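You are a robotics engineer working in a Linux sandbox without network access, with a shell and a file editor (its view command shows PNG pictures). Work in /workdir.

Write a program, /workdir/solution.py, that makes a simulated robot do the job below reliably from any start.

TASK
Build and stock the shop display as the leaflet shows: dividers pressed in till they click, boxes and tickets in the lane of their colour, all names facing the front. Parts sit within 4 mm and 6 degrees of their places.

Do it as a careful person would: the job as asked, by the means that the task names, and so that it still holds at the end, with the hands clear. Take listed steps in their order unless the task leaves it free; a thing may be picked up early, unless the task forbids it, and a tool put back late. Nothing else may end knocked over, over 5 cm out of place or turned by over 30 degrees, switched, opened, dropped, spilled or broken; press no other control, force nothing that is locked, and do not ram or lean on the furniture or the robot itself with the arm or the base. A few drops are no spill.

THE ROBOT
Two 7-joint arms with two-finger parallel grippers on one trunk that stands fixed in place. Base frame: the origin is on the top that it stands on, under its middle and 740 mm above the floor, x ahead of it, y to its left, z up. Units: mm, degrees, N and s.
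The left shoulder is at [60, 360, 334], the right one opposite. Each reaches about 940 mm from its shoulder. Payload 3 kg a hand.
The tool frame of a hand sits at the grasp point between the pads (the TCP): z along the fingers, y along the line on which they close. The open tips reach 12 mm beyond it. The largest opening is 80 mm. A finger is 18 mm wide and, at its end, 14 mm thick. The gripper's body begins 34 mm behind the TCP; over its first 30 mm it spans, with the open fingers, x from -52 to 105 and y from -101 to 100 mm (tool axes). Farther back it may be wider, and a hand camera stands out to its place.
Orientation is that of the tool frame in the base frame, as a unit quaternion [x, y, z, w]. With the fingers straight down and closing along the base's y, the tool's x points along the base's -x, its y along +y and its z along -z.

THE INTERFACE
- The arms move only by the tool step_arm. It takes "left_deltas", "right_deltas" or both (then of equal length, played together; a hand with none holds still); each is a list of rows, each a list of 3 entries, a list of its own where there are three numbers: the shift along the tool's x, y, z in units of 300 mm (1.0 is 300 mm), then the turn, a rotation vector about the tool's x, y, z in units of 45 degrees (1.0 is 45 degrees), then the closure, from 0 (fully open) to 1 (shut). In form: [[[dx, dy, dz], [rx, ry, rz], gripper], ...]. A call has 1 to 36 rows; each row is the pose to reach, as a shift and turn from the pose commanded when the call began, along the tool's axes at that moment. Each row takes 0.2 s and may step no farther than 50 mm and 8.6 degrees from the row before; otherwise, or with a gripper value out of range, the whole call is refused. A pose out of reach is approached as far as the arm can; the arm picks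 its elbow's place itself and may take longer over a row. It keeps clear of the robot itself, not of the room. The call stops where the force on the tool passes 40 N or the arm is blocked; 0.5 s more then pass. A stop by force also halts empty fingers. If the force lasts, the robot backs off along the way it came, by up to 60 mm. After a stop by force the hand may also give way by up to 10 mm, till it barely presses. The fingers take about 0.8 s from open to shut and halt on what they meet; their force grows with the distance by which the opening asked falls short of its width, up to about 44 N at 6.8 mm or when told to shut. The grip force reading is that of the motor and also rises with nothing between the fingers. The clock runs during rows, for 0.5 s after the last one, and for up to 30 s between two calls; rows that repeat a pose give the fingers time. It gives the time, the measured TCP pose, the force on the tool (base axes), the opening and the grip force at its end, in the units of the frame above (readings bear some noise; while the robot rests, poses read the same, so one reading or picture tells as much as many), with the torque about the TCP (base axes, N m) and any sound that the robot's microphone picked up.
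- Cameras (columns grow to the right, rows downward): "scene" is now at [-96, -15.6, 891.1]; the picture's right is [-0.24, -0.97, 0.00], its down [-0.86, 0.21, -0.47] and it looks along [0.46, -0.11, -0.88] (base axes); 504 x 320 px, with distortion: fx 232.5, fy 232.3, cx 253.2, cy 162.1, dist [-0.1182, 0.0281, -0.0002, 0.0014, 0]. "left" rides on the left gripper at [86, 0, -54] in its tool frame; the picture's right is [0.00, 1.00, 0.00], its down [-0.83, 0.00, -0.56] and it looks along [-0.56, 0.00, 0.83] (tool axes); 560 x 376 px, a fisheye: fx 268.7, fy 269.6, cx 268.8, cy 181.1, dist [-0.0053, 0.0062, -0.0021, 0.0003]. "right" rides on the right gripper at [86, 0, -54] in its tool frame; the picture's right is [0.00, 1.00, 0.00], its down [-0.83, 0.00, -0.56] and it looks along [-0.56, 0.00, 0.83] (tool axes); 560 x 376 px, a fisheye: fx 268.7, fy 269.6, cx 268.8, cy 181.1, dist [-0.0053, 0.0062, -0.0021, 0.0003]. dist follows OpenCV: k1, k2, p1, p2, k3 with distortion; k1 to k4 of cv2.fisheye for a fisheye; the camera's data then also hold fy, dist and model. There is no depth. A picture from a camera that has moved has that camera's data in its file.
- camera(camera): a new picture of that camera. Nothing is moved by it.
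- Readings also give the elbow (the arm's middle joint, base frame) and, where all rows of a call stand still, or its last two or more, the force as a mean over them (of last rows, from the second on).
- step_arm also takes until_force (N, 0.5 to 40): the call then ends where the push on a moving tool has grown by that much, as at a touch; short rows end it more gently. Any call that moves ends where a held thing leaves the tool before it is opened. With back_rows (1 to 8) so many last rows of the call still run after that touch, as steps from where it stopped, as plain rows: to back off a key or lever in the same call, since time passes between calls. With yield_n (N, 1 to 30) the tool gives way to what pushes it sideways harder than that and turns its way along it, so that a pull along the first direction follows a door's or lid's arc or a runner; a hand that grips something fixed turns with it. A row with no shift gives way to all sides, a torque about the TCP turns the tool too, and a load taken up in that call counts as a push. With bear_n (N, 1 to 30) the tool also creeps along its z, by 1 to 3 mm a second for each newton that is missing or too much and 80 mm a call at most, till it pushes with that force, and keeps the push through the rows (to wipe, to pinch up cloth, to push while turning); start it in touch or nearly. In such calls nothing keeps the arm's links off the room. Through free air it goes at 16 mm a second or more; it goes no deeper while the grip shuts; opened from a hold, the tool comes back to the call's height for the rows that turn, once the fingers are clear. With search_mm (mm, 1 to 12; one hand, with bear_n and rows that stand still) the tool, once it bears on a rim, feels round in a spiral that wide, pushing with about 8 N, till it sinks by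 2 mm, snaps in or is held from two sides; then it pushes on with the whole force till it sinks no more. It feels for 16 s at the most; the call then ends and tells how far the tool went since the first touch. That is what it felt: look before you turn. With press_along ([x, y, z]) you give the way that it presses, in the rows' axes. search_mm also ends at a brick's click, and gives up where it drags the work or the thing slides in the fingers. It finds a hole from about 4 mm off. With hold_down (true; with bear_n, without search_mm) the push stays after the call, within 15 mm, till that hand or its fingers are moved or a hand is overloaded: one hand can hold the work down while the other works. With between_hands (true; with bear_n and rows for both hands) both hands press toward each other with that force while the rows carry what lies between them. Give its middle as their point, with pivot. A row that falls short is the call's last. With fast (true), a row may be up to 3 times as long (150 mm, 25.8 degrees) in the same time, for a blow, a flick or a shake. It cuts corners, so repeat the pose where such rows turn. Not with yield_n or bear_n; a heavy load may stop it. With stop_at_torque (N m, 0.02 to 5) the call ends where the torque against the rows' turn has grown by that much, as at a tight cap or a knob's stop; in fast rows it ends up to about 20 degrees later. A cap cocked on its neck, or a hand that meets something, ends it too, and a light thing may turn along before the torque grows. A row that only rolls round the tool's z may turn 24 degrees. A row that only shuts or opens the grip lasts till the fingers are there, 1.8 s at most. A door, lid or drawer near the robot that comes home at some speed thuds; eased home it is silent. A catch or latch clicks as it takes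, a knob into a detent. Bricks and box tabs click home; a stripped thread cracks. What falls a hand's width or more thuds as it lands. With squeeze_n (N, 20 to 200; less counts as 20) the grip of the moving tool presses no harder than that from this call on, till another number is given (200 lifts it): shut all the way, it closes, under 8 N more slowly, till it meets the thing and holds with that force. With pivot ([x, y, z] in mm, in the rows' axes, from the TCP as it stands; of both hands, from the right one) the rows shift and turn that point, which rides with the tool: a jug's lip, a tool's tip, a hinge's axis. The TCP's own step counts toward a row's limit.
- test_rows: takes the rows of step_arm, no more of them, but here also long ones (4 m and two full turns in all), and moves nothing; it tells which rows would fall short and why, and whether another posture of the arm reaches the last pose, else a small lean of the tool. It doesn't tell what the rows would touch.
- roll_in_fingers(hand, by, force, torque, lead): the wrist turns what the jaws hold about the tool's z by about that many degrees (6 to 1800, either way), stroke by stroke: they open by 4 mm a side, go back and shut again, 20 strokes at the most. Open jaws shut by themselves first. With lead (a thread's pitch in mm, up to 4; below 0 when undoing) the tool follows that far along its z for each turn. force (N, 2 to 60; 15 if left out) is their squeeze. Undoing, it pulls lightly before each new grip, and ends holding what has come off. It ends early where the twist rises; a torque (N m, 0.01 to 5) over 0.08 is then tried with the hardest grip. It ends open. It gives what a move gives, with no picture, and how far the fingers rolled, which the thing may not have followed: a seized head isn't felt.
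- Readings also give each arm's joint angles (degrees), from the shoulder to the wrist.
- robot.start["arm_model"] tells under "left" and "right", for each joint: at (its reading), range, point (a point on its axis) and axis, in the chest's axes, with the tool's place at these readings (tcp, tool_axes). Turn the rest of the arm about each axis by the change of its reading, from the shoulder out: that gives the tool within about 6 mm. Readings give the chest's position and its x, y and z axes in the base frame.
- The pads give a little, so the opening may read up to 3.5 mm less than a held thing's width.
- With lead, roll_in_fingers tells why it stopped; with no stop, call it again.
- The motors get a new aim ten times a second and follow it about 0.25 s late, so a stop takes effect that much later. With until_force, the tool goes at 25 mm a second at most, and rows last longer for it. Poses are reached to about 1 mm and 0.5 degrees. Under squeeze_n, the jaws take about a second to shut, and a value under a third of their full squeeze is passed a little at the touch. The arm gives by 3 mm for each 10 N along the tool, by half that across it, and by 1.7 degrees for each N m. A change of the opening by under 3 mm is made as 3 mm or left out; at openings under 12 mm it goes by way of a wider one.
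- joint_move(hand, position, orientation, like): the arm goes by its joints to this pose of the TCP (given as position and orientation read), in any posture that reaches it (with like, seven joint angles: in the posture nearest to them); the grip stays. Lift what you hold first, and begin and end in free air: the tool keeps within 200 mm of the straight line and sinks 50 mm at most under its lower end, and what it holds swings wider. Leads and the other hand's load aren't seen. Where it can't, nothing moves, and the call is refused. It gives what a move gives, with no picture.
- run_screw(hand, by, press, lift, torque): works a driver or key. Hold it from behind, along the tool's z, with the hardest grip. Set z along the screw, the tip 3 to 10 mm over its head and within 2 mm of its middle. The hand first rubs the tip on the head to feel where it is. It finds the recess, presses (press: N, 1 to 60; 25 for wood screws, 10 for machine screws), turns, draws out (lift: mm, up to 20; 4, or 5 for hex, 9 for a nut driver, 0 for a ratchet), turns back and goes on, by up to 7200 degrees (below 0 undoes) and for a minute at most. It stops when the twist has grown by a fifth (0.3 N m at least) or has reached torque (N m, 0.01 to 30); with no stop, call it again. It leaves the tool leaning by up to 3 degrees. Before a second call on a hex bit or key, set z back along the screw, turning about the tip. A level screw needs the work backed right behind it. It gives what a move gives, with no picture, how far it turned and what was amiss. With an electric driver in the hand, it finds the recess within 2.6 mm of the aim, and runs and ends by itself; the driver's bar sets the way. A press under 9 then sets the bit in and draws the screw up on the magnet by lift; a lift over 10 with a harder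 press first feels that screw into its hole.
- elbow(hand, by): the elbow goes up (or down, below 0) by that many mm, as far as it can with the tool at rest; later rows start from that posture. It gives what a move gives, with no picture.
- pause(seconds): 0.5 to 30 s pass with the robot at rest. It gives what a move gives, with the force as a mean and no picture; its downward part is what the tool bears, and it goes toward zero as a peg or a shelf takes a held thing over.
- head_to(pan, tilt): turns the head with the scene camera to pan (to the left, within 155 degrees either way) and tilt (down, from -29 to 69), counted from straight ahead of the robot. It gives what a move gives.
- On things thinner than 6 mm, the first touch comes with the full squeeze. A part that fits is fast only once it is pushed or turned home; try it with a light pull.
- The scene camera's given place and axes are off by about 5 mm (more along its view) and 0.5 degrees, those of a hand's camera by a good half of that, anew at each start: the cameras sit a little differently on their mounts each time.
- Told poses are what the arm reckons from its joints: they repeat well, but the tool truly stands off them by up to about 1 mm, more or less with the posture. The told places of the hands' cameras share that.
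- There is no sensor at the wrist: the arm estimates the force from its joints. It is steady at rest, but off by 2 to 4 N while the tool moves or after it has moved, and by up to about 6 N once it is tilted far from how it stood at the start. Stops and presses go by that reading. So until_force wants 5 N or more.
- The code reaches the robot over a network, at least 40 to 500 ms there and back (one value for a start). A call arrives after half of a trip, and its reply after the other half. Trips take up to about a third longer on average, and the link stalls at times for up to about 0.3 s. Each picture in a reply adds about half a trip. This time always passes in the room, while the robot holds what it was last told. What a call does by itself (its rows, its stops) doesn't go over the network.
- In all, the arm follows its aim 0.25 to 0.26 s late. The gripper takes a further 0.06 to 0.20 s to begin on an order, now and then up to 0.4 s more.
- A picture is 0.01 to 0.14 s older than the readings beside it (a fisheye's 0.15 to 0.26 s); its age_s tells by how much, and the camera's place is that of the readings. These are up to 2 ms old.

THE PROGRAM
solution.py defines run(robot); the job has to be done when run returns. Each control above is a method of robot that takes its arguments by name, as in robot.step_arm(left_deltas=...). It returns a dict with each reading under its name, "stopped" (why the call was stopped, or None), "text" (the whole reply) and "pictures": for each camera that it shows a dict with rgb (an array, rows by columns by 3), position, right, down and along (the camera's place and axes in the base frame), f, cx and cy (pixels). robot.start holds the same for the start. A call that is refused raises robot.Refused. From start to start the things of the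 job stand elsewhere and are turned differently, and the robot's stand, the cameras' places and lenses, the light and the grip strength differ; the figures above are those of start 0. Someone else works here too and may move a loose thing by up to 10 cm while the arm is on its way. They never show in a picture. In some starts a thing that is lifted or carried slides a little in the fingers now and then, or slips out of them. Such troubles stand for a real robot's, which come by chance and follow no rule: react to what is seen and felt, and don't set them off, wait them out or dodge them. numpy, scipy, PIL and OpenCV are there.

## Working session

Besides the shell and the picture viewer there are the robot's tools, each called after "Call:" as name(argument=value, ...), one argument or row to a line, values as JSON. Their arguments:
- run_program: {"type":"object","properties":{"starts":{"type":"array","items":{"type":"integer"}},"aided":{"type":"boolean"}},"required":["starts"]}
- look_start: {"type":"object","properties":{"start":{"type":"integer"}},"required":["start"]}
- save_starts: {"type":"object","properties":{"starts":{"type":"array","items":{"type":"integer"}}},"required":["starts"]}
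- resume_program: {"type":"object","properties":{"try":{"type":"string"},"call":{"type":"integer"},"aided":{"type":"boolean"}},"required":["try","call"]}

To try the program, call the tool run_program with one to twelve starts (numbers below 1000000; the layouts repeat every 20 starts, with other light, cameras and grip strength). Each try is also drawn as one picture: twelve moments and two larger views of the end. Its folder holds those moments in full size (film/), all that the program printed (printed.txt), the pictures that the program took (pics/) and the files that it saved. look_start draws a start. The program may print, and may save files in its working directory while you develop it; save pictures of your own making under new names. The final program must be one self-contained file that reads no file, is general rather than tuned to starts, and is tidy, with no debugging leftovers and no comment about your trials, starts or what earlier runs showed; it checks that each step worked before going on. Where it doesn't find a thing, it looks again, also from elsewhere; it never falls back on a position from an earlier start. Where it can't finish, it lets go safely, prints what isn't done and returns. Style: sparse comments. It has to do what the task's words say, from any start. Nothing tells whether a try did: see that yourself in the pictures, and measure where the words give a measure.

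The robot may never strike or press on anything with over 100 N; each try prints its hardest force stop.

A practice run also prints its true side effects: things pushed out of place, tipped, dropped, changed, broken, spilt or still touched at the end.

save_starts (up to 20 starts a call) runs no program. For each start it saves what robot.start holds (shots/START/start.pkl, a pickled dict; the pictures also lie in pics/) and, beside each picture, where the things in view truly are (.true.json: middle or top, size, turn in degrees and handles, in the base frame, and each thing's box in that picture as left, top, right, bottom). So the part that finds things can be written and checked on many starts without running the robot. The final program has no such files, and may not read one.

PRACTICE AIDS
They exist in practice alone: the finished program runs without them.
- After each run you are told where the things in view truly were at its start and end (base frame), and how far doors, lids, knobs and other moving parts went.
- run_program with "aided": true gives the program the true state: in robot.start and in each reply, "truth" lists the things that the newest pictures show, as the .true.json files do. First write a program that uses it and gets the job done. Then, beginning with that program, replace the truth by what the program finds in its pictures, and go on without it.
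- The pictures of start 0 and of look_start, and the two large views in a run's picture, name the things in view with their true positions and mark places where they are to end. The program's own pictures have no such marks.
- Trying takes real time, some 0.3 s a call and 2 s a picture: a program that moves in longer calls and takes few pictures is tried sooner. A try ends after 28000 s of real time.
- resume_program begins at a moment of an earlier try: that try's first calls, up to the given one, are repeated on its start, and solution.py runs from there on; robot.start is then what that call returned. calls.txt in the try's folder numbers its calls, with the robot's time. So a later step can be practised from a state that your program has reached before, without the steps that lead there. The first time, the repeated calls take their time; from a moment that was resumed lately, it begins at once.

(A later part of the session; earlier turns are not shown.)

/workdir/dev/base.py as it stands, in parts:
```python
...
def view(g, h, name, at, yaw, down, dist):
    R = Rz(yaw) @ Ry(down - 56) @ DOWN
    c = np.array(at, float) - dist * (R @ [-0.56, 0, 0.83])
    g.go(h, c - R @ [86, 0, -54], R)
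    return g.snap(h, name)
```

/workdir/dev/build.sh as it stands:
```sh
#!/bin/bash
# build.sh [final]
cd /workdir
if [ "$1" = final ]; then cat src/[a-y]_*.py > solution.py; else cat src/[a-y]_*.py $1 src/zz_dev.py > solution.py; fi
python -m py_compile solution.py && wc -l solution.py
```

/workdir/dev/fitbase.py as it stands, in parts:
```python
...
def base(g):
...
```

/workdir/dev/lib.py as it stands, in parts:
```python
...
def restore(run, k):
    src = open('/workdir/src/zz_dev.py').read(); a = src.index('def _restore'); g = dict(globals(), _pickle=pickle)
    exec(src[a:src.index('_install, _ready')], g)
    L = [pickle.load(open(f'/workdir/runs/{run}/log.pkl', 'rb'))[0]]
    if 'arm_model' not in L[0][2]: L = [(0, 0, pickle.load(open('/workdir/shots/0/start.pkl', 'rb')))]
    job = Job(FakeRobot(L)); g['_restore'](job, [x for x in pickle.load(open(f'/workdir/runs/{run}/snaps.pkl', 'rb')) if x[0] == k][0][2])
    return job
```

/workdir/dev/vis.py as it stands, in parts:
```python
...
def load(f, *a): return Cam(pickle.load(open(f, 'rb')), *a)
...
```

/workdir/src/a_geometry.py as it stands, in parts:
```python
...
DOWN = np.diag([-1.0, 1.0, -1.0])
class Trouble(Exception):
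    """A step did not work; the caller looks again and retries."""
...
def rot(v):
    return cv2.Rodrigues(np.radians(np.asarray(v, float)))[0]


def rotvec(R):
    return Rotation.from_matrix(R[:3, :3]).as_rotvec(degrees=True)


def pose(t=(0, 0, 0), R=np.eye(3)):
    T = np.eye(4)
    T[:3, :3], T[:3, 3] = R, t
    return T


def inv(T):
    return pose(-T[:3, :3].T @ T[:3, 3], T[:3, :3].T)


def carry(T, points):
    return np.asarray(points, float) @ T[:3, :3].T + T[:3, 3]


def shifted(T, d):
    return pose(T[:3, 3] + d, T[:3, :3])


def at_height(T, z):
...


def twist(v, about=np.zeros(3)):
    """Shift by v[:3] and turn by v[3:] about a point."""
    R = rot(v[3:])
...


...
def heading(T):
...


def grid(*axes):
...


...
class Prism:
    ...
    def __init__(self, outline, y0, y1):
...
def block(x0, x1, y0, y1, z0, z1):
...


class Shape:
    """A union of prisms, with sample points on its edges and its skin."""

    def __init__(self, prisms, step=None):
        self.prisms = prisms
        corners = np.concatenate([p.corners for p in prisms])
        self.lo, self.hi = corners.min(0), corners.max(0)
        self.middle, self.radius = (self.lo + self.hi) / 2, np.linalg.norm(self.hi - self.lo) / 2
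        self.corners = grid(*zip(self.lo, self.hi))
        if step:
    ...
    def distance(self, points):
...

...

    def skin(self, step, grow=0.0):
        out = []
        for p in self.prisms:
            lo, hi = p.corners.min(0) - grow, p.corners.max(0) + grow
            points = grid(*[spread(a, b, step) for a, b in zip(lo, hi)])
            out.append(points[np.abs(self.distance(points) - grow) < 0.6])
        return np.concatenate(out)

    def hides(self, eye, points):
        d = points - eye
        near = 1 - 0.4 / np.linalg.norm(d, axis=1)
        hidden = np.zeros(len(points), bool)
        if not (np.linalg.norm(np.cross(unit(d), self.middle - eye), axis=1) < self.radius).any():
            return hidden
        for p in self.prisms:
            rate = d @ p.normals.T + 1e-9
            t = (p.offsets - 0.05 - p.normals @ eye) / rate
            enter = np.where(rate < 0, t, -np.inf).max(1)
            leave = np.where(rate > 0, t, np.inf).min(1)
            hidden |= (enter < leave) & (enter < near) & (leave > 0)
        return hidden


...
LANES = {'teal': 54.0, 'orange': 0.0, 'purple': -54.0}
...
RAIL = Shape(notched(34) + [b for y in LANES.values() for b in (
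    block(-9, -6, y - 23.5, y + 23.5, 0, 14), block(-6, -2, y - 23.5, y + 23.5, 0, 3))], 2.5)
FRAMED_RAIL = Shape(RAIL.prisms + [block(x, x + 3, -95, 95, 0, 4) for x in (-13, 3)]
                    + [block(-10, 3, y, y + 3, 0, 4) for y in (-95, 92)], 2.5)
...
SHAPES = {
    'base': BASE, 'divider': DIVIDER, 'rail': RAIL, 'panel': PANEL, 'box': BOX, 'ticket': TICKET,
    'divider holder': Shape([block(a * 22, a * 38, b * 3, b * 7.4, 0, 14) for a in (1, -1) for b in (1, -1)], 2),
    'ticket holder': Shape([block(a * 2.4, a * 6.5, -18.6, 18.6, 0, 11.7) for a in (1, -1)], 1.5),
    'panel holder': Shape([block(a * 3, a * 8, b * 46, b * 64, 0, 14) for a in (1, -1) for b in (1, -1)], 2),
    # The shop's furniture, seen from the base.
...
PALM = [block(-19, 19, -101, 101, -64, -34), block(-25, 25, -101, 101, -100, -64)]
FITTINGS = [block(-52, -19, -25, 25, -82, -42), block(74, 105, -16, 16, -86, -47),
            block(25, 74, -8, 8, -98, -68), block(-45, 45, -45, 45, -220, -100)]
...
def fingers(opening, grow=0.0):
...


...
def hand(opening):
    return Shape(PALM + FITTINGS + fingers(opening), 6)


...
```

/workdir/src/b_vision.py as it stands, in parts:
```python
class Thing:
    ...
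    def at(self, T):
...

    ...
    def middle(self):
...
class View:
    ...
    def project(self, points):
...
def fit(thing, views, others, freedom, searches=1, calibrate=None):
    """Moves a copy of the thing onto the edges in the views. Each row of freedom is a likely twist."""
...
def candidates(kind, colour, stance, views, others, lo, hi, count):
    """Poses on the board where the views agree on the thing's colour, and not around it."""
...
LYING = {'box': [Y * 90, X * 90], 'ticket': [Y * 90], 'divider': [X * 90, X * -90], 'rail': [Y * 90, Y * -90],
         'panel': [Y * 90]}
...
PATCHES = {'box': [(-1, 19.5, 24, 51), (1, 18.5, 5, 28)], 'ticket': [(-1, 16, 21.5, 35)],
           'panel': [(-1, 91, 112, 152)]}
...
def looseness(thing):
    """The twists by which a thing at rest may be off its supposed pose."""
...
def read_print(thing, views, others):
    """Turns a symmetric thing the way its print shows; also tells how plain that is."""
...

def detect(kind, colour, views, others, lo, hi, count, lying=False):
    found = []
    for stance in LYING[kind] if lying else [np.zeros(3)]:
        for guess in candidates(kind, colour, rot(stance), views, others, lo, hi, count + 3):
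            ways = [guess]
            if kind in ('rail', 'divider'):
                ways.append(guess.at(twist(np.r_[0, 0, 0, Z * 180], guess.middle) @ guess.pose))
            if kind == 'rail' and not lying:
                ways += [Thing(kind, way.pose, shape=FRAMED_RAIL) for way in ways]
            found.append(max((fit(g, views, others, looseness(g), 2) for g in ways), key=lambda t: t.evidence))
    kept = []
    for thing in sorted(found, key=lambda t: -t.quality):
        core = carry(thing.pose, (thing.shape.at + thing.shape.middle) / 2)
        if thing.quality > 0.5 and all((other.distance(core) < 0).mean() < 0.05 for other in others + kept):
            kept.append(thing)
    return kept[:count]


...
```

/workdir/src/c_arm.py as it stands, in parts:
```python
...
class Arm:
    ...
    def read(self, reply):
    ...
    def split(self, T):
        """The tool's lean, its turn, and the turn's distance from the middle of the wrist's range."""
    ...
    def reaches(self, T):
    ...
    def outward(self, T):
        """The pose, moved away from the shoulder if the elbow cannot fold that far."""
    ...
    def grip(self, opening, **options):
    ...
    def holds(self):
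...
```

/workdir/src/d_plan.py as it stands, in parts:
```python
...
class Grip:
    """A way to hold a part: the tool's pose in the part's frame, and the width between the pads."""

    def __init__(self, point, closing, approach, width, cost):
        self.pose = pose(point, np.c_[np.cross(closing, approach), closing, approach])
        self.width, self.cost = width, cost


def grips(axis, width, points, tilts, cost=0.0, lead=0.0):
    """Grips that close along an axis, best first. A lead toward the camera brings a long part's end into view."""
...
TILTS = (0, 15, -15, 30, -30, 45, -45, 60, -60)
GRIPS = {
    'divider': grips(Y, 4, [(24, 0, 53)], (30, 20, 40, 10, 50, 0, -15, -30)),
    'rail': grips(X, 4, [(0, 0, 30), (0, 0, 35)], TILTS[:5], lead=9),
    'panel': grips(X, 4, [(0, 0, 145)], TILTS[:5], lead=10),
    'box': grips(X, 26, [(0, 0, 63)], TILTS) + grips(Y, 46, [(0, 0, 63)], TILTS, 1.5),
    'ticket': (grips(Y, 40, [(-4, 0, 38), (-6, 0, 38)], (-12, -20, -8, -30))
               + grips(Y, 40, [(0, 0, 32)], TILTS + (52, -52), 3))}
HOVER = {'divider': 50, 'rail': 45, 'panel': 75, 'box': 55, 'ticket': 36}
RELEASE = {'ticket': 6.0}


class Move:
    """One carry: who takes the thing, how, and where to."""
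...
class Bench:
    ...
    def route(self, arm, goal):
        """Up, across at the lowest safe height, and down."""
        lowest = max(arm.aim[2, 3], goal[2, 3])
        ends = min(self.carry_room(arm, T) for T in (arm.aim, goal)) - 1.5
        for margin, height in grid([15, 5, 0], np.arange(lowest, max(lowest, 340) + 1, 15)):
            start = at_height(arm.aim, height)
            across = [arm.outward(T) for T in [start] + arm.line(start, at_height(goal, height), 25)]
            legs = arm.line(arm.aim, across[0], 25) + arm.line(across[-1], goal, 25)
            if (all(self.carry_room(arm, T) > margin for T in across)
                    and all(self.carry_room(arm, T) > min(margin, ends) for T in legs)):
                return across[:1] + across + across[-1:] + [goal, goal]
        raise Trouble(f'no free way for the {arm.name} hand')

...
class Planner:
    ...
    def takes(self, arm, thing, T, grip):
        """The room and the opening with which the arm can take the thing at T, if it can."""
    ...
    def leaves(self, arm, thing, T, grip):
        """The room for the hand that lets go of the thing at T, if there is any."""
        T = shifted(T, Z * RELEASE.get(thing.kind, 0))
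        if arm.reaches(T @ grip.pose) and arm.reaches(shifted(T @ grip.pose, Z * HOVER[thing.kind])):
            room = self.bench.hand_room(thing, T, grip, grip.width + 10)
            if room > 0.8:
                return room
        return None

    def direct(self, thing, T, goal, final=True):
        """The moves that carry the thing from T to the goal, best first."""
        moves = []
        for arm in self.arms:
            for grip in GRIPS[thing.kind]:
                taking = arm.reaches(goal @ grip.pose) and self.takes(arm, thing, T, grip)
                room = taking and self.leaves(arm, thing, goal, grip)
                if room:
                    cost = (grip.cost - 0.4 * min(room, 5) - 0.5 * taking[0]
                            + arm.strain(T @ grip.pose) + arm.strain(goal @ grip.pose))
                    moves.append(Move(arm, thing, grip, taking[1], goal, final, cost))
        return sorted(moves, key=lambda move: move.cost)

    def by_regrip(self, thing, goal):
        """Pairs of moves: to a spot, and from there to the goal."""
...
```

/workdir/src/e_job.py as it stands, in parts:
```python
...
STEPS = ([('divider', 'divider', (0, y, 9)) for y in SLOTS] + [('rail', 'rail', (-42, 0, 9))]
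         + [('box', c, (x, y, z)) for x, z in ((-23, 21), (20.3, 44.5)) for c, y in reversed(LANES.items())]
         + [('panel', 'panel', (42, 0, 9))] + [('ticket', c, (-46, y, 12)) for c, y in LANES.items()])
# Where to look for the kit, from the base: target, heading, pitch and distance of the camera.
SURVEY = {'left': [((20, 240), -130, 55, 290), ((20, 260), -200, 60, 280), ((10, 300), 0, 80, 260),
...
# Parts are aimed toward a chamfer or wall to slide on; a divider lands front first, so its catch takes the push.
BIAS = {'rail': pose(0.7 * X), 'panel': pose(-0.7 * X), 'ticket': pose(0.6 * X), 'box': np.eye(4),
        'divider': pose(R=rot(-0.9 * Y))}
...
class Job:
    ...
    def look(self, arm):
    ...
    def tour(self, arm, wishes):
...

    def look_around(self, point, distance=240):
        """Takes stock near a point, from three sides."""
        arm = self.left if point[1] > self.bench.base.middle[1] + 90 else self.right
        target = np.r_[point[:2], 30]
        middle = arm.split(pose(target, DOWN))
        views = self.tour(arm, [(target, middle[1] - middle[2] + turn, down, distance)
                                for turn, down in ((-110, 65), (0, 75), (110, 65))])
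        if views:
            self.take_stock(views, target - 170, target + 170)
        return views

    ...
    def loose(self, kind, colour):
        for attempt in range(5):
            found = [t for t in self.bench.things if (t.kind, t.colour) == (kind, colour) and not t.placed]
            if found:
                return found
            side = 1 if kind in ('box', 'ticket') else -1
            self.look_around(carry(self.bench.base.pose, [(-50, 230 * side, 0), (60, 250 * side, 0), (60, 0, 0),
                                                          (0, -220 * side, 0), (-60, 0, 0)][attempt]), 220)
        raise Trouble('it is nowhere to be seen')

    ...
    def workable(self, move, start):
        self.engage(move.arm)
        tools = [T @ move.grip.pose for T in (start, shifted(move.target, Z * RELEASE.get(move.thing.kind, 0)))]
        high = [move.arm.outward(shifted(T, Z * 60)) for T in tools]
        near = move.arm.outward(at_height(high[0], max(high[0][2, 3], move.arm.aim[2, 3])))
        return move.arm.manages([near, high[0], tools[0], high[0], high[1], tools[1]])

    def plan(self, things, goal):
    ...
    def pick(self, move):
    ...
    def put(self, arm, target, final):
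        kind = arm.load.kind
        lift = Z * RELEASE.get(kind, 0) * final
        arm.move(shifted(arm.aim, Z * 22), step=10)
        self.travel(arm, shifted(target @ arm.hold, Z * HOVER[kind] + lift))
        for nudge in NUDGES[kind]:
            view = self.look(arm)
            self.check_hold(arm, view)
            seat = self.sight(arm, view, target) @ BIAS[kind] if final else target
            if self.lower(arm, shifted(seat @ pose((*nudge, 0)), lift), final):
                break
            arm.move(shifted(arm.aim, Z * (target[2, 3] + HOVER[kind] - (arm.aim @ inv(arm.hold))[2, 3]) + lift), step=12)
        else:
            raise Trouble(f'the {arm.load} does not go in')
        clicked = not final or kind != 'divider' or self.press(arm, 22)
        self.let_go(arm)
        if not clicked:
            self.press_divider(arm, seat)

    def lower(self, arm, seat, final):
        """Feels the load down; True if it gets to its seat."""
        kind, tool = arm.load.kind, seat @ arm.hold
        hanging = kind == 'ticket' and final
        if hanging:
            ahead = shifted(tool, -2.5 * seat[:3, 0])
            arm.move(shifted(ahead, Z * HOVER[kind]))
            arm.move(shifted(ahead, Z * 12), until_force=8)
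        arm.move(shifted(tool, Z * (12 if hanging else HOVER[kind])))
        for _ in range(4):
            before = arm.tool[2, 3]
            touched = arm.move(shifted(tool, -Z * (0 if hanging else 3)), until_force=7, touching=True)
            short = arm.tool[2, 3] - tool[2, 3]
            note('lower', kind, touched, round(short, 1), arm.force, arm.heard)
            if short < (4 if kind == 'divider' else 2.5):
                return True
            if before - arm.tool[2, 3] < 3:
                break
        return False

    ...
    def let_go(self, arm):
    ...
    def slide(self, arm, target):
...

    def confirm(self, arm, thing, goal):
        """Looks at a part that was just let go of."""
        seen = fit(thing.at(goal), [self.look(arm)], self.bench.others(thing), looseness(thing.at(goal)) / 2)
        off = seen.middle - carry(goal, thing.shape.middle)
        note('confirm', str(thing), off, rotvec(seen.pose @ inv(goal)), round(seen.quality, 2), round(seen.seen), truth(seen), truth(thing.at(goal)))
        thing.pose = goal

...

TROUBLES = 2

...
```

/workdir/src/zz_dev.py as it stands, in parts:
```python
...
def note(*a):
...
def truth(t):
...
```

```bash
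cd /workdir && python - <<'P'
s=open('src/b_vision.py').read()
a=s.index("def detect("); b=s.index("    kept = []")
s=s[:a]+'''def settle(guess, views, others):
    """Fits a thing from a rough pose, either way round; plain tells how sure its front is."""
    kind = guess.kind
    ways = [guess.pose]
    if kind not in PATCHES:
        ways.append(twist(np.r_[0, 0, 0, Z * 180], guess.middle) @ guess.pose)
    shapes = [RAIL, FRAMED_RAIL] if kind == 'rail' and guess.upright else [SHAPES[kind]]
    fits = [max((fit(Thing(kind, T, guess.colour, shape), views, others, looseness(guess), 2) for shape in shapes),
                key=lambda t: t.evidence) for T in ways]
    best, *rest = sorted(fits, key=lambda t: -t.evidence)
    if rest:
        best.plain = 1 - rest[0].evidence / max(best.evidence, 1)
    return best


def detect(kind, colour, views, others, lo, hi, count, lying=False):
    found = [settle(guess, views, others) for stance in (LYING[kind] if lying else [np.zeros(3)])
             for guess in candidates(kind, colour, rot(stance), views, others, lo, hi, count + 3)]
'''+s[b:]
open('src/b_vision.py','w').write(s)

s=open('src/e_job.py').read()
s=s.replace('''    def look_around(self, point, distance=240):
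        """Takes stock near a point, from three sides."""
        arm = self.left if point[1] > self.bench.base.middle[1] + 90 else self.right
''','''    def nearer_arm(self, point):
        return self.left if point[1] > self.bench.base.middle[1] + 90 else self.right

    def study(self, thing):
        """Close views of a thing's two faces."""
        return self.tour(self.nearer_arm(thing.middle), [(thing.middle, heading(thing.pose) + turn, down, 170)
                                                         for turn, down in ((15, 55), (165, 55), (-60, 70))])

    def find_front(self, thing):
        views, others = self.study(thing), self.bench.others(thing)
        seen = settle(thing, views, others)
        if seen.quality > 0.4:
            if thing.kind in PATCHES:
                seen.plain = read_print(seen, views, others)
            note('front', str(thing), thing.plain, seen.plain, rotvec(seen.pose @ inv(thing.pose)), truth(seen))
            thing.pose, thing.shape = seen.pose, seen.shape
        thing.plain = 1.0

    def look_around(self, point, distance=240):
        """Takes stock near a point, from three sides."""
        arm = self.nearer_arm(point)
''')
s=s.replace('''            if found:
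                return found
            side''','''            for thing in found:
                if thing.plain < 0.25:
                    self.find_front(thing)
            if found:
                return found
            side''')
a=s.index("    def confirm("); b=s.index("TROUBLES = 2")
s=s[:a]+'''    def confirm(self, thing, goal, views):
        """Checks that a part sits at its goal; before saying no, it looks more closely."""
        for closely in (False, True):
            views = views + self.study(thing) if closely else views
            expected = thing.at(goal)
            seen = fit(expected, views, self.bench.others(thing), looseness(expected) / 2, 1 + closely)
            off, skew = seen.middle - expected.middle, rotvec(seen.pose @ inv(goal))
            note('confirm', str(thing), off, skew, round(seen.quality, 2), round(seen.seen), truth(seen), truth(thing.at(goal)))
            if seen.quality > 0.35 and np.linalg.norm(off) < 3 and np.linalg.norm(skew) < 5:
                thing.pose = goal
                return
        thing.placed = False
        thing.pose = seen.pose
        if seen.quality < 0.35:
            self.bench.things.remove(thing)
        raise Trouble(f'the {thing} does not sit right')

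    def install(self, kind, colour, place):
        troubles = 0
        for _ in range(12):
            goal = self.bench.base.pose @ pose(place)
            spots = []
            try:
                move = self.plan(self.loose(kind, colour), goal)
                arm, thing = move.arm, move.thing
                spots = [thing.middle]
                self.pick(move)
                arm.heard = ''
                if thing.kind != kind:
                    self.slide(arm, move.target)
                    continue
                self.put(arm, move.target, move.final)
                if move.final:
                    spots = [thing.middle]
                    self.confirm(thing, goal, [self.look(arm)])
                    thing.placed = True
                    return
            except Trouble as trouble:
                troubles += 1
                note('TROUBLE', trouble)
                spots += self.empty_hand()
                if troubles > TROUBLES:
                    raise
                print(f'{trouble}; trying again')
                for spot in spots[-1:]:
                    self.look_around(spot)
        raise Trouble('it takes too many moves')

    def empty_hand(self):
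        """Puts back what is still held and lifts the hand; tells where a load was lost, if one was."""
        arm, lost = self.active, []
        if arm.load and arm.holds():
            try:
                self.put(arm, arm.origin, False)
            except Trouble:
                if arm.load and arm.holds():
                    arm.move(at_height(arm.aim, 25), until_force=7, touching=True)
                    self.let_go(arm)
        if arm.load:
            lost = [arm.tool[:3, 3]]
            self.bench.things.remove(arm.load)
            arm.load = None
        arm.move(arm.outward(shifted(arm.aim, Z * 50)), step=15, touching=True)
        return lost


'''+s[b:]
open('src/e_job.py','w').write(s)
P
dev/build.sh
```

```text
1384 solution.py
```

Call:
run_program(
  starts=[8],
  aided=true,
)

```text
start 8: the program ran to its end; ended at 807 s after 395 calls; force stops 0; side effects: none; picture: runs/018_start8/film.png
truly, at the start (base frame, mm): front rail middle [390.0, -260.0, 26.0], turned -90.0 degrees; back panel middle [460.0, -260.0, 85.0], turned -90.0 degrees; teal floss box middle [338.0, 350.0, 45.0], turned -84.0 degrees; teal floss box middle [456.0, 178.0, 45.0], turned 110.0 degrees; teal price ticket middle [253.0, 270.0, 28.0], turned -90.0 degrees; orange plaster box middle [338.0, 265.0, 45.0], turned -20.0 degrees; orange plaster box middle [438.0, 350.0, 45.0], turned -90.0 degrees; orange price ticket middle [253.0, 190.0, 28.0], turned -90.0 degrees; purple cotton bud box middle [351.0, 182.0, 45.0], turned 176.0 degrees; purple cotton bud box middle [438.0, 265.0, 45.0], turned -76.0 degrees; purple price ticket middle [253.0, 350.0, 28.0], turned -90.0 degrees; lane divider middle [283.0, -175.0, 42.0], turned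 -90.0 degrees; lane divider middle [283.0, -231.0, 42.0], turned -90.0 degrees; lane divider middle [283.0, -287.0, 42.0], turned -90.0 degrees; lane divider middle [283.0, -343.0, 42.0], turned -90.0 degrees; display leaflet middle [615.0, 350.0, 133.0], turned -92.0 degrees
truly, at the end (base frame, mm): front rail middle [308.0, 11.0, 35.0], turned -90.0 degrees; back panel middle [395.0, 10.0, 94.0], turned -90.0 degrees; teal floss box middle [330.0, 64.0, 66.0], turned -90.0 degrees; teal floss box middle [374.0, 63.0, 90.0], turned -90.0 degrees; teal price ticket middle [308.0, 64.0, 41.0], turned -90.0 degrees; orange plaster box middle [331.0, 10.0, 66.0], turned -91.0 degrees; orange plaster box middle [373.0, 10.0, 90.0], turned -91.0 degrees; orange price ticket middle [253.0, 190.0, 28.0], turned -90.0 degrees; purple cotton bud box middle [331.0, -43.0, 66.0], turned -90.0 degrees; purple cotton bud box middle [373.0, -44.0, 90.0], turned -91.0 degrees; purple price ticket middle [253.0, 350.0, 28.0], turned -90.0 degrees; lane divider middle [353.0, 91.0, 51.0], turned -90.0 degrees; lane divider middle [353.0, 37.0, 51.0], turned -90.0 degrees; lane divider middle [353.0, -17.0, 51.0], turned -90.0 degrees; lane divider middle [353.0, -71.0, 51.0], turned -90.0 degrees; display base middle [353.0, 10.0, 34.0], turned -90.0 degrees
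no free way for the right hand; trying again
no free way for the right hand; trying again
no hand can get at it; trying again
no hand can get at it; trying again
Stopped: no hand can get at it.
Not done: orange ticket, purple ticket
```

```bash
cd /workdir; sed -n '/STEP 4/,$p' runs/018_start8/notes.txt | grep -v '\] base' | cut -c1-210
```

```text
[119] STEP 4 ('rail', 'rail')
[122] pick panel right [  0. -10. 145.] [-3. -4. 90.] moved [-0.75  0.77 -0.05] [-0.04 -0.78  0.06] 0.9 167 <err [ 1.2 -0.6 -1.6] yaw -0 tilt 5>
[133] pick rail right [ 0. -9. 35.] [-0. -0. 90.] moved [-0.03  2.08  0.34] [-0.02 -0.15  0.04] 0.73 497 <err [ 0.1  1.2 -0.1] yaw -0 tilt 0>
[139] hold rail [ 0.36 -0.6  -1.41] [ 0.12 -0.45 -0.18] 0.73 149 <err [ 0.1  0.4 -1.8] yaw -0 tilt 1> <err [-0.1  1.  -0.4] yaw 0 tilt 1>
[141] lower rail True 12.3 [-0.5 -0.7  2.5] 
[142] lower rail True 12.3 [-1.7  0.2  2.5] 
[144] hold rail [ 0.    0.1  -0.59] [ 0.77 -0.22 -0.01] 0.73 150 <err [ 0.4  0.9 -2.7] yaw -0 tilt 1> <err [ 0.4  1.1 -2.1] yaw -0 tilt 1>
[146] lower rail True 19.1 [-0.6  1.3 -0.3] 
[147] lower rail True -0.8 [-2.2  1.2 -1.4] 
[150] confirm rail [-0.2  -0.1   0.01] [-0.    0.44 -0.01] 0.58 220 <err [-0.1 -1.2 -0.7] yaw -0 tilt 0> <err [ 0.1 -1.1 -0.7] yaw -0 tilt 0>
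[150] STEP 5 ('box', 'purple')
[155] pick purple box left [ 0.  0. 63.] [ -0.  -1. 176.] moved [ 1.14 -0.54 -0.05] [-0.25 -0.08 -0.7 ] 0.94 125 <err [-0.7 -0.4  0.5] yaw -1 tilt 0>
[161] hold purple box [ 0.28 -0.34 -0.16] [-0.05 -0.26 -0.16] 0.79 94 <err [-0.1 -0.3 -0.4] yaw -1 tilt 0> <err [-0.2 -0.  -0.2] yaw -0 tilt 0>
[163] lower box True 0.3 [ 1.5 -0.7  2.8] 
[166] confirm purple box [-0.36  1.67  0.34] [-0.12  0.01 -1.37] 0.87 90 <err [ 0.1  0.6 -0.3] yaw -1 tilt 0> <err [ 0.5 -1.1 -0.6] yaw -0 tilt 0>
[166] STEP 6 ('box', 'orange')
[169] pick orange box left [ 0.  0. 63.] [  3.  15. -20.] moved [ 0.06 -0.61  0.  ] [-0.22 -0.14 -0.61] 0.95 106 <err [-0.6 -0.   0.1] yaw -1 tilt 0>
[175] hold orange box [-0.44 -0.52  0.39] [-0.08  0.06 -0.07] 0.82 94 <err [-0.1  0.   0.2] yaw -0 tilt 0> <err [ 0.3  0.5 -0.2] yaw 0 tilt 0>
[177] lower box True 0.3 [ 0.7 -1.5  2.3] 
[180] confirm orange box [-0.46 -0.02  0.27] [ 0.    0.01 -0.71] 0.77 81 <err [-0.9 -0.1 -0.5] yaw 0 tilt 0> <err [-0.4 -0.1 -0.8] yaw 1 tilt 0>
[180] STEP 7 ('box', 'teal')
[185] pick teal box right [ 0.  0. 63.] [-0. -0. 95.] moved [ 0.01 -0.49 -0.25] [-0.2  -0.03  0.19] 0.86 128 <err [ 0.8 -0.1  0.1] yaw -0 tilt 0>
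[191] hold teal box [ 0.52  2.09 -1.13] [ 0.47 -0.07  0.07] 0.86 93 <err [ 0.9  1.9 -1. ] yaw 0 tilt 0> <err [0.4 0.1 0.2] yaw 0 tilt 0>
[193] lower box True 37.9 [-0.1  0.4 -0.2] 
[194] lower box True 37.0 [-0.3  1.3  0.1] 
[196] hold teal box [-0.35 -3.92  0.26] [-3.48  0.06 -0.08] 0.82 70 <err [ 0.4  1.2 -1.3] yaw -0 tilt 4> <err [ 0.7  2.9 -1.5] yaw -0 tilt 4>
[198] lower box True -0.0 [-0.4  2.   1.6] 
[201] confirm teal box [ 0.17 -1.02  0.12] [0.14 0.01 0.92] 0.86 68 <err [ 0.9 -0.1 -0.8] yaw 1 tilt 0> <err [ 0.7  0.9 -1. ] yaw -0 tilt 0>
[201] STEP 8 ('box', 'purple')
[205] pick purple box left [ 0.  0. 63.] [-0.  0. 14.] moved [-0.28  1.57 -0.1 ] [ 0.25 -0.16 -0.62] 0.9 129 <err [-0.7  0.2  1. ] yaw -1 tilt 0>
[211] hold purple box [ 1.1  -0.42 -1.43] [-0.17  0.78 -0.02] 0.88 96 <err [ 1.  -0.5 -0.5] yaw -0 tilt 0> <err [-0.6 -0.2  0.9] yaw -0 tilt 0>
[213] lower box True 0.2 [-0.2 -1.3  0.8] 
[216] confirm purple box [-1.43  0.    0.39] [ 0.01 -0.1  -1.28] 0.87 97 <err [-0.6 -0.1 -0.8] yaw -0 tilt 0> <err [ 0.8 -0.1 -1.2] yaw 1 tilt 0>
[216] STEP 9 ('box', 'orange')
[219] pick orange box left [ 0.  0. 63.] [ -0.   0. -90.] moved [-0.9   0.83 -0.02] [ 0.03 -0.18 -0.76] 0.96 125 <err [-0.4  0.1  0.2] yaw -1 tilt 0>
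[225] hold orange box [-0.29  0.03  0.09] [ 0.2  -0.01  0.03] 0.86 96 <err [-0.2  0.  -0. ] yaw -0 tilt 0> <err [ 0.1  0.1 -0.1] yaw -0 tilt 0>
[227] lower box True 0.4 [ 0.6 -1.2  1.4] 
[230] confirm orange box [-0.25 -0.76  0.37] [-0.03 -0.03 -1.49] 0.71 100 <err [ 0.7 -0.8 -1. ] yaw -1 tilt 0> <err [ 0.9 -0.1 -1.3] yaw 1 tilt 0>
[230] STEP 10 ('box', 'teal')
[234] pick teal box left [ 0.  0. 63.] [   0.   -1. -161.] moved [ 0.94  0.69 -0.7 ] [0.11 0.22 0.93] 0.96 128 <err [-0.2 -0.3  0.4] yaw -0 tilt 0>
[241] hold teal box [-0.05  0.31 -1.04] [ 0.05  0.88 -0.06] 0.92 94 <err [ 0.1  1.1 -0.5] yaw -0 tilt 0> <err [-0.2  0.6  0.5] yaw -0 tilt 0>
[243] lower box True 0.4 [ 0.6 -1.4  1.5] 
[248] pick teal box left [ 0.  0. 63.] [ -0.   0. -60.] moved [-0.48 -0.87  0.35] [ 0.17  0.01 -0.42] 0.96 126 <err [-0.4 -0.2 -0.6] yaw -0 tilt 0>
[254] hold teal box [ 0.1  -0.21  0.75] [-0.04 -0.15 -0.2 ] 0.87 96 <err [-0.1 -0.2  0.2] yaw -0 tilt 0> <err [-0.2  0.  -0.6] yaw 0 tilt 0>
[256] lower box True 0.8 [-1.2 -0.7  1.4] 
[259] confirm teal box [-0.57 -2.64  0.35] [-0.04  0.   -1.57] 0.67 103 <err [-0.6 -1.7 -1.1] yaw -2 tilt 0> <err [ 0.   0.9 -1.5] yaw -0 tilt 0>
[259] STEP 11 ('panel', 'panel')
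[263] pick panel right [  0. -10. 145.] [-4. -4. 90.] moved [-0.14  0.71  0.  ] [-0.02 -0.4  -0.19] 0.92 167 <err [ 0.9 -0.1 -1.4] yaw -0 tilt 5>
[269] hold panel [ 0.98 -0.25  0.7 ] [-0.11 -0.3  -0.1 ] 0.85 126 <err [ 1.1 -0.9 -0.1] yaw -0 tilt 0> <err [ 0.5 -0.8 -0.8] yaw -0 tilt 0>
[271] lower panel True 0.2 [0.6 0.9 0.9] 
[274] confirm panel [ 0.47 -0.34  0.01] [ 0.02  0.11 -0.26] 0.88 147 <err [ 1.1 -0.4 -0.7] yaw -0 tilt 0> <err [ 0.6 -0.1 -0.7] yaw -0 tilt 0>
[274] STEP 12 ('ticket', 'teal')
[283] front teal ticket 0.20321550199431587 0.26222133890230287 [   0.69    0.57 -179.86] <err [-0.5  0.3  0.1] yaw -1 tilt 0>
[289] pick teal ticket right [-4.  0. 38.] [-13.  -0. 179.] moved [ 1.04 -0.65 -0.27] [0.01 1.65 0.38] 0.92 62 <err [ 0.5 -0.4 -0.2] yaw -0 tilt 0>
[293] TROUBLE no free way for the right hand
[296] hold teal ticket [-0.62 -0.46 -0.42] [-0.16  0.24  0.04] 0.93 70 <err [ 0.3 -0.2 -0.9] yaw -0 tilt 0> <err [ 0.8  0.2 -0.5] yaw -0 tilt 0>
[298] lower ticket True -0.3 [-0.2  0.   0.8] 
[313] stock [('teal ticket', array([253., 270.,  28.]), 0, 0.72, 1.0), ('orange ticket', array([253., 193.,  27.]), -1, 0.68, 0.32), ('purple ticket', array([253., 351.,  28.]), -1, 0.74, 0.57)]
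[319] pick teal ticket right [-4.  0. 38.] [-16.   0. 179.] moved [-0.39 -0.2  -0.2 ] [0.02 0.44 0.02] 0.92 61 <err [ 0.1 -0.7 -0.7] yaw -0 tilt 0>
[323] TROUBLE no free way for the right hand
[326] hold teal ticket [ 0.82 -0.77  0.9 ] [-0.28 -1.24  0.03] 0.69 67 <err [ 0.3 -0.  -0.1] yaw -0 tilt 0> <err [-0.1  0.7 -1. ] yaw -0 tilt 0>
[328] lower ticket True 0.5 [-0.6  1.4  0.9] 
[343] stock [('teal ticket', array([254., 269.,  28.]), 0, 0.72, 1.0), ('orange ticket', array([253., 193.,  27.]), -1, 0.68, 0.32), ('purple ticket', array([253., 351.,  28.]), -1, 0.74, 0.57)]
[349] pick teal ticket right [-4.  0. 38.] [-16.   0. 179.] moved [-0.53 -0.06 -0.18] [0.04 0.54 0.11] 0.92 61 <err [ 0.2 -0.3 -0.4] yaw 0 tilt 0>
[356] hold teal ticket [-0.56  0.44  0.26] [ 0.14 -0.17 -0.06] 0.93 68 <err [ 1.1 -0.5 -0.5] yaw -0 tilt 3> <err [ 0.5 -0.1 -0.8] yaw -0 tilt 3>
[358] lower ticket False -0.1 [-1.6 -0.8  5.5] 
[366] pick teal ticket left [-6.  0. 38.] [ 0. 30. -0.] moved [ 0.54 -0.17 -0.03] [-0.02  0.55 -0.  ] 0.91 48 <err [-0.3  0.1 -0.2] yaw -0 tilt 2>
[373] hold teal ticket [-0.83  0.04  0.43] [-0.   -0.28 -0.05] 0.71 27 <err [-0.6  0.4  0.2] yaw -1 tilt 2> <err [ 0.3  0.3 -0.2] yaw -1 tilt 2>
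[377] lower ticket False 0.5 [ 0.4 -0.3  1.6] 
[380] confirm teal ticket [0. 0. 0.] [0. 0. 0.] 0.0 0 <err [-0.3 -0.1 -1.8] yaw -0 tilt 0> <err [-0.3 -0.1 -1.8] yaw -0 tilt 0>
[392] confirm teal ticket [ 1.47 -0.38  0.37] [ 0.01  1.01 -0.48] 0.71 95 <err [ 1.1 -0.5 -1.5] yaw -1 tilt 0> <err [-0.3 -0.1 -1.8] yaw -0 tilt 0>
[392] STEP 13 ('ticket', 'orange')
[392] TROUBLE no hand can get at it
[393] TROUBLE no hand can get at it
[394] TROUBLE no hand can get at it
```

```bash
cd /workdir
cat > dev/times.py <<'E'
import pickle,sys,collections
L=pickle.load(open(f'/workdir/runs/{sys.argv[1]}/log.pkl','rb'))
T=[float(l.split()[1]) for l in open(f'/workdir/runs/{sys.argv[1]}/calls.txt') if l.split()[0].isdigit()]
T=[0]+T[-(len(L)-1):]
tot=collections.Counter(); n=collections.Counter(); big=[]
for i in range(1,len(L)):
    nm,k,r=L[i]; dt=T[i]-T[i-1]; n[nm]+=1
    if nm=='step_arm':
        rows=len(k.get('left_deltas') or k['right_deltas']); 
        if 'until_force' in k: tot['guarded']+=dt; continue
        tot['rows']+=rows*.2+.5; dt-=rows*.2+.5
    tot[nm+' extra']+=dt
    if dt>5: big.append((i,nm,round(dt)))
print(n,{k:round(v) for k,v in tot.items()},big, sum(len(x[2].get('pictures',{})) for x in L))
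E
python dev/times.py 018_start8; ls runs/018_start8/pics/*.png | wc -l
```

```text
Counter({'step_arm': 272, 'camera': 76, 'test_rows': 47}) {'rows': 560, 'step_arm extra': 95, 'camera extra': 13, 'test_rows extra': 37, 'guarded': 103} [(49, 'test_rows', 10), (393, 'step_arm', 5), (394, 'step_arm', 5)] 79
79
```

```bash
cd /workdir && python - <<'P'
s=open('src/a_geometry.py').read()
a=s.index("PALM = "); b=s.index("MOUNT =")
s=s[:a]+'''BODY = [(-19, 19, 101, -64, -34), (-25, 25, 101, -100, -64), (-52, -19, 25, -82, -42), (74, 105, 16, -86, -47),
        (25, 74, 8, -98, -68), (-45, 45, 45, -220, -100)]
'''+s[b:]
s=s.replace("    return Shape(PALM + FITTINGS + fingers(opening), 6)","    body = [block(x0 - 3, x1 + 3, -y - 3, y + 3, z0, z1 + 3) for x0, x1, y, z0, z1 in BODY]\n    return Shape(body + fingers(opening), 6)")
a=s.index("    def skin("); b=s.index("    def hides(")
s=s[:a]+s[b:]
s=s.replace("with sample points on its edges and its skin.","with sample points on its edges.")
open('src/a_geometry.py','w').write(s)

s=open('src/d_plan.py').read()
s=s.replace('''    def __init__(self, point, closing, approach, width, cost):
        self.pose = pose(point, np.c_[np.cross(closing, approach), closing, approach])
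        self.width, self.cost = width, cost
''','''    def __init__(self, point, closing, approach, width, cost, drop=0.0):
        self.pose = pose(point, np.c_[np.cross(closing, approach), closing, approach])
        self.width, self.cost, self.drop = width, cost, drop
''')
a=s.index("    'ticket': (grips("); b=s.index("HOVER =")
s=s[:a]+'''    'ticket': grips(Y, 40, [(0, 0, 34)], TILTS + (52, -52), 1)}
# In its pocket a ticket leaves room for the fingertips only at its top: it drops the last bit.
GRIPS['ticket'] += [Grip((-1.5, 0, 38 - depth) + 12 * rot(Y * tilt) @ Z, flip * Y, rot(Y * tilt) @ -Z, 40,
                         cost - tilt / 30, drop)
                    for depth, drop, cost in ((12, 5, 0), (6, 7.5, 3)) for tilt in (-14, -20, -30) for flip in (1, -1)]
'''+s[b:]
s=s.replace("RELEASE = {'ticket': 6.0}\n","")
s=s.replace("        T = shifted(T, Z * RELEASE.get(thing.kind, 0))\n","")
s=s.replace('''                taking = arm.reaches(goal @ grip.pose) and self.takes(arm, thing, T, grip)
                room = taking and self.leaves(arm, thing, goal, grip)''','''                target = shifted(goal, Z * grip.drop)
                taking = arm.reaches(target @ grip.pose) and self.takes(arm, thing, T, grip)
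                room = taking and self.leaves(arm, thing, target, grip)''')
s=s.replace("moves.append(Move(arm, thing, grip, taking[1], goal, final, cost))","moves.append(Move(arm, thing, grip, taking[1], target, final, cost))")
s=s.replace("grid([15, 5, 0],","grid([12, 4, -3],")
open('src/d_plan.py','w').write(s)

s=open('src/e_job.py').read()
s=s.replace("+ [('ticket', c, (-46, y, 12)) for c, y in LANES.items()])","\n         + [('ticket', c, (-45.7, LANES[c], 13)) for c in ('orange', 'teal', 'purple')])")
s=s.replace("(42, 0, 9))] \n","(42, 0, 9))]\n")
s=s.replace("'ticket': pose(0.6 * X)","'ticket': pose(1.3 * X, rot(-4 * Y))")
s=s.replace("for T in (start, shifted(move.target, Z * RELEASE.get(move.thing.kind, 0)))]","for T in (start, move.target)]")
s=s.replace("        lift = Z * RELEASE.get(kind, 0) * final\n","")
s=s.replace("Z * HOVER[kind] + lift))","Z * HOVER[kind]))")
s=s.replace("shifted(seat @ pose((*nudge, 0)), lift)","seat @ pose((*nudge, 0))")
s=s.replace("[2, 3]) + lift), step=12)","[2, 3])), step=12)")
s=s.replace('''        if seen.quality > 0.4:
            arm.hold = inv(seen.pose) @ arm.tool
''','''        pixels = np.linalg.norm(view.project(carry(seen.pose, load.shape.at))
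                                - view.project(carry(held.pose, load.shape.at)), axis=1).mean()
        note('pixels', pixels)
        if seen.quality > 0.4 and (pixels > 3 or load.kind in ('rail', 'panel')):
            arm.hold = inv(seen.pose) @ arm.tool
''')
s=s.replace("ahead = shifted(tool, -2.5 * seat[:3, 0])","ahead = shifted(tool, -4 * seat[:3, 0])")
s=s.replace("arm.move(shifted(tool, Z * (12 if hanging else HOVER[kind])))","arm.move(shifted(tool, Z * (9 if hanging else HOVER[kind])), touching=hanging)")
s=s.replace("arm.move(shifted(ahead, Z * 12), until_force=8)","arm.move(shifted(ahead, Z * 9), until_force=8)")
open('src/e_job.py','w').write(s)
P
cat > /tmp/pl.py <<'E'
import sys; sys.path.insert(0,'/workdir/dev')
from lib import *
def show(m): return (m.arm.name,m.target[:3,3].round(),round(heading(m.target)),round(m.cost,1),m.grip.pose[:3,3].round(),m.grip.drop, rotvec(m.target@m.grip.pose@inv(pose(R=DOWN))).round())
for off in ((50,50),(0,0),(0,50),(0,-100),(50,-100)):
  job=restore('018_start8',12); b=job.bench
  d=np.array([off[0]-50,off[1]-50,0])
  for t in [b.base]+b.things+b.holders+b.fixed[-1:]: t.pose=shifted(t.pose,d)
  print(off)
  for k,c,p in STEPS[12:]:
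    th=[t for t in b.things if (t.kind,t.colour)==(k,c)][0]; th.pose=pose(th.pose[:3,3])
    goal=b.base.pose@pose(p); t=time.time()
    m=job.planner.direct(th,th.pose,goal)
    if m: print(' ',c,show(m[0]))
    else:
        r=next(job.planner.by_regrip(th,goal),None); print(' ',c,r and (show(r[0]),show(r[1])),round(time.time()-t))
    th.pose=goal; th.placed=True
E
python /tmp/pl.py
```

```text
(50, 50)
  orange ('right', array([308.,  10.,  26.]), 0, np.float64(-1.6), array([-7.,  0., 36.]), 5, array([-47.,   0., 174.]))
  teal (('right', array([253., 193.,   9.]), 0, 0.0, array([ 0.,  0., 34.]), 0.0, array([  0.,   0., 180.])), ('right', array([308.,  64.,  29.]), 0, np.float64(1.3), array([-6.,  0., 43.]), 7.5, array([-31.,   0., 177.]))) 2
  purple (('right', array([253., 193.,   9.]), 0, 0.0, array([ 0.,  0., 34.]), 0.0, array([  0.,   0., 180.])), ('right', array([308., -44.,  29.]), 0, np.float64(1.0), array([-6.,  0., 43.]), 7.5, array([-31.,   0., 177.]))) 2
(0, 0)
  orange ('right', array([258., -40.,  26.]), 0, np.float64(-1.9), array([-7.,  0., 36.]), 5, array([-47.,   0., 174.]))
  teal (('right', array([203., 222.,   9.]), 180, 0.0, array([ 0.,  0., 34.]), 0.0, array([  0.,   0., 180.])), ('left', array([258.,  14.,  29.]), 0, np.float64(0.7), array([-7.,  0., 42.]), 7.5, array([-47.,   0., 174.]))) 1
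  purple (('right', array([203., 143.,   9.]), 180, 0.0, array([ 0.,  0., 34.]), 0.0, array([ -0., -30.,  -0.])), ('left', array([258., -94.,  29.]), 0, np.float64(0.7), array([-6.,  0., 43.]), 7.5, array([-31.,   0., 177.]))) 2
(0, 50)
  orange (('right', array([203., 193.,   9.]), 180, 0.0, array([ 0.,  0., 34.]), 0.0, array([  0.,   0., 180.])), ('left', array([258.,  10.,  26.]), 0, np.float64(0.7), array([-7.,  0., 36.]), 5, array([-47.,   0., 174.]))) 2
  teal None 1
  purple None 1
(0, -100)
  orange ('left', array([ 258., -140.,   29.]), 0, np.float64(0.4), array([-6.,  0., 43.]), 7.5, array([-31.,   0., 177.]))
  teal ('right', array([258., -86.,  29.]), 0, np.float64(1.2), array([-4.,  0., 44.]), 7.5, array([ -0., -14.,  -0.]))
  purple (('right', array([204., 201.,   9.]), 180, 0.0, array([ 0.,  0., 34.]), 0.0, array([  0.,   0., 180.])), ('left', array([ 258., -194.,   29.]), 0, np.float64(1.3), array([-7.,  0., 42.]), 7.5, array([-47.,   0., 174.]))) 1
(50, -100)
  orange ('left', array([ 308., -140.,   26.]), 0, np.float64(-1.9), array([-7.,  0., 36.]), 5, array([-47.,   0., 174.]))
  teal ('right', array([308., -86.,  29.]), 0, np.float64(0.8), array([-6.,  0., 43.]), 7.5, array([-31.,   0., 177.]))
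  purple (('right', array([254., 201.,   9.]), 180, 0.0, array([-4.,  0., 38.]), 5, array([ 22.,   0., 179.])), ('left', array([ 308., -194.,   29.]), 0, np.float64(0.9), array([-6.,  0., 43.]), 7.5, array([-31.,   0., 177.]))) 1
```

```bash
cd /workdir && cat > /tmp/pl2.py <<'E'
import sys; sys.path.insert(0,'/workdir/dev')
from lib import *
job=restore('018_start8',12); b=job.bench
def who(shape,T,thing):
    out=[]
    all_=b.fixed,b.holders,b.things,b.base
    for t in b.fixed+b.holders+b.others(thing):
        if t is thing: continue
        d=min(t.shape.distance(carry(inv(t.pose)@T,shape.at)).min(),shape.distance(carry(inv(T)@t.pose,t.shape.at)).min())
        if d<4: out.append((str(t),round(d,1)))
    return out
k,c,p=STEPS[12]; th=[t for t in b.things if (t.kind,t.colour)==(k,c)][0]; th.pose=pose(th.pose[:3,3]); goal=b.base.pose@pose(p)
for g in GRIPS['ticket'][-12:]:
    T=th.pose@g.pose; G=shifted(goal,Z*g.drop)@g.pose
    print(g.drop,rotvec(T@inv(pose(R=DOWN))).round(),[(a.reaches(T),a.reaches(G)) for a in job.arms],who(hand(50),T,th),who(hand(50),G,th))
E
python /tmp/pl2.py
```

```text
5 [  0. -14.   0.] [(np.False_, np.True_), (np.True_, np.True_)] [] [('teal box', np.float64(0.5)), ('orange box', np.float64(0.5)), ('purple box', np.float64(0.5)), ('divider', np.float64(-0.0)), ('divider', np.float64(-0.0)), ('rail', np.float64(1.7))]
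5 [  22.   -0. -179.] [(np.False_, np.True_), (np.True_, np.True_)] [] [('teal box', np.float64(0.5)), ('orange box', np.float64(-0.6)), ('orange box', np.float64(0.5)), ('purple box', np.float64(0.5)), ('panel', np.float64(-1.9)), ('divider', np.float64(-0.0)), ('divider', np.float64(-0.0)), ('rail', np.float64(1.7))]
5 [  0. -20.   0.] [(np.False_, np.True_), (np.True_, np.True_)] [] [('teal box', np.float64(2.7)), ('orange box', np.float64(2.7)), ('purple box', np.float64(2.7)), ('divider', np.float64(0.7)), ('divider', np.float64(0.7)), ('rail', np.float64(2.0))]
5 [  31.   -0. -177.] [(np.False_, np.True_), (np.True_, np.True_)] [] [('teal box', np.float64(2.7)), ('orange box', np.float64(2.7)), ('purple box', np.float64(2.7)), ('divider', np.float64(0.7)), ('divider', np.float64(0.7)), ('rail', np.float64(2.0))]
5 [  0. -30.   0.] [(np.False_, np.True_), (np.True_, np.True_)] [] [('teal box', np.float64(3.3)), ('orange box', np.float64(3.3)), ('purple box', np.float64(3.3)), ('divider', np.float64(1.6)), ('divider', np.float64(1.6)), ('rail', np.float64(2.5))]
5 [  47.   -0. -174.] [(np.False_, np.True_), (np.True_, np.True_)] [] [('teal box', np.float64(3.3)), ('orange box', np.float64(3.3)), ('purple box', np.float64(3.3)), ('divider', np.float64(1.6)), ('divider', np.float64(1.6)), ('rail', np.float64(2.5))]
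7.5 [  0. -14.   0.] [(np.False_, np.True_), (np.True_, np.True_)] [] [('teal box', np.float64(2.5)), ('orange box', np.float64(2.5)), ('purple box', np.float64(2.5))]
7.5 [  22.   -0. -179.] [(np.False_, np.True_), (np.True_, np.True_)] [] [('teal box', np.float64(2.5)), ('orange box', np.float64(2.5)), ('purple box', np.float64(2.5)), ('panel', np.float64(-1.9))]
7.5 [  0. -20.   0.] [(np.False_, np.True_), (np.True_, np.True_)] [] [('teal box', np.float64(2.6)), ('orange box', np.float64(2.6)), ('purple box', np.float64(2.6))]
7.5 [  31.   -0. -177.] [(np.False_, np.True_), (np.True_, np.True_)] [] [('teal box', np.float64(2.6)), ('orange box', np.float64(2.6)), ('purple box', np.float64(2.6))]
7.5 [  0. -30.   0.] [(np.False_, np.True_), (np.True_, np.True_)] [] [('teal box', np.float64(3.1)), ('orange box', np.float64(3.1)), ('purple box', np.float64(3.1))]
7.5 [  47.   -0. -174.] [(np.False_, np.True_), (np.True_, np.True_)] [] [('teal box', np.float64(3.1)), ('orange box', np.float64(3.1)), ('purple box', np.float64(3.1))]
```

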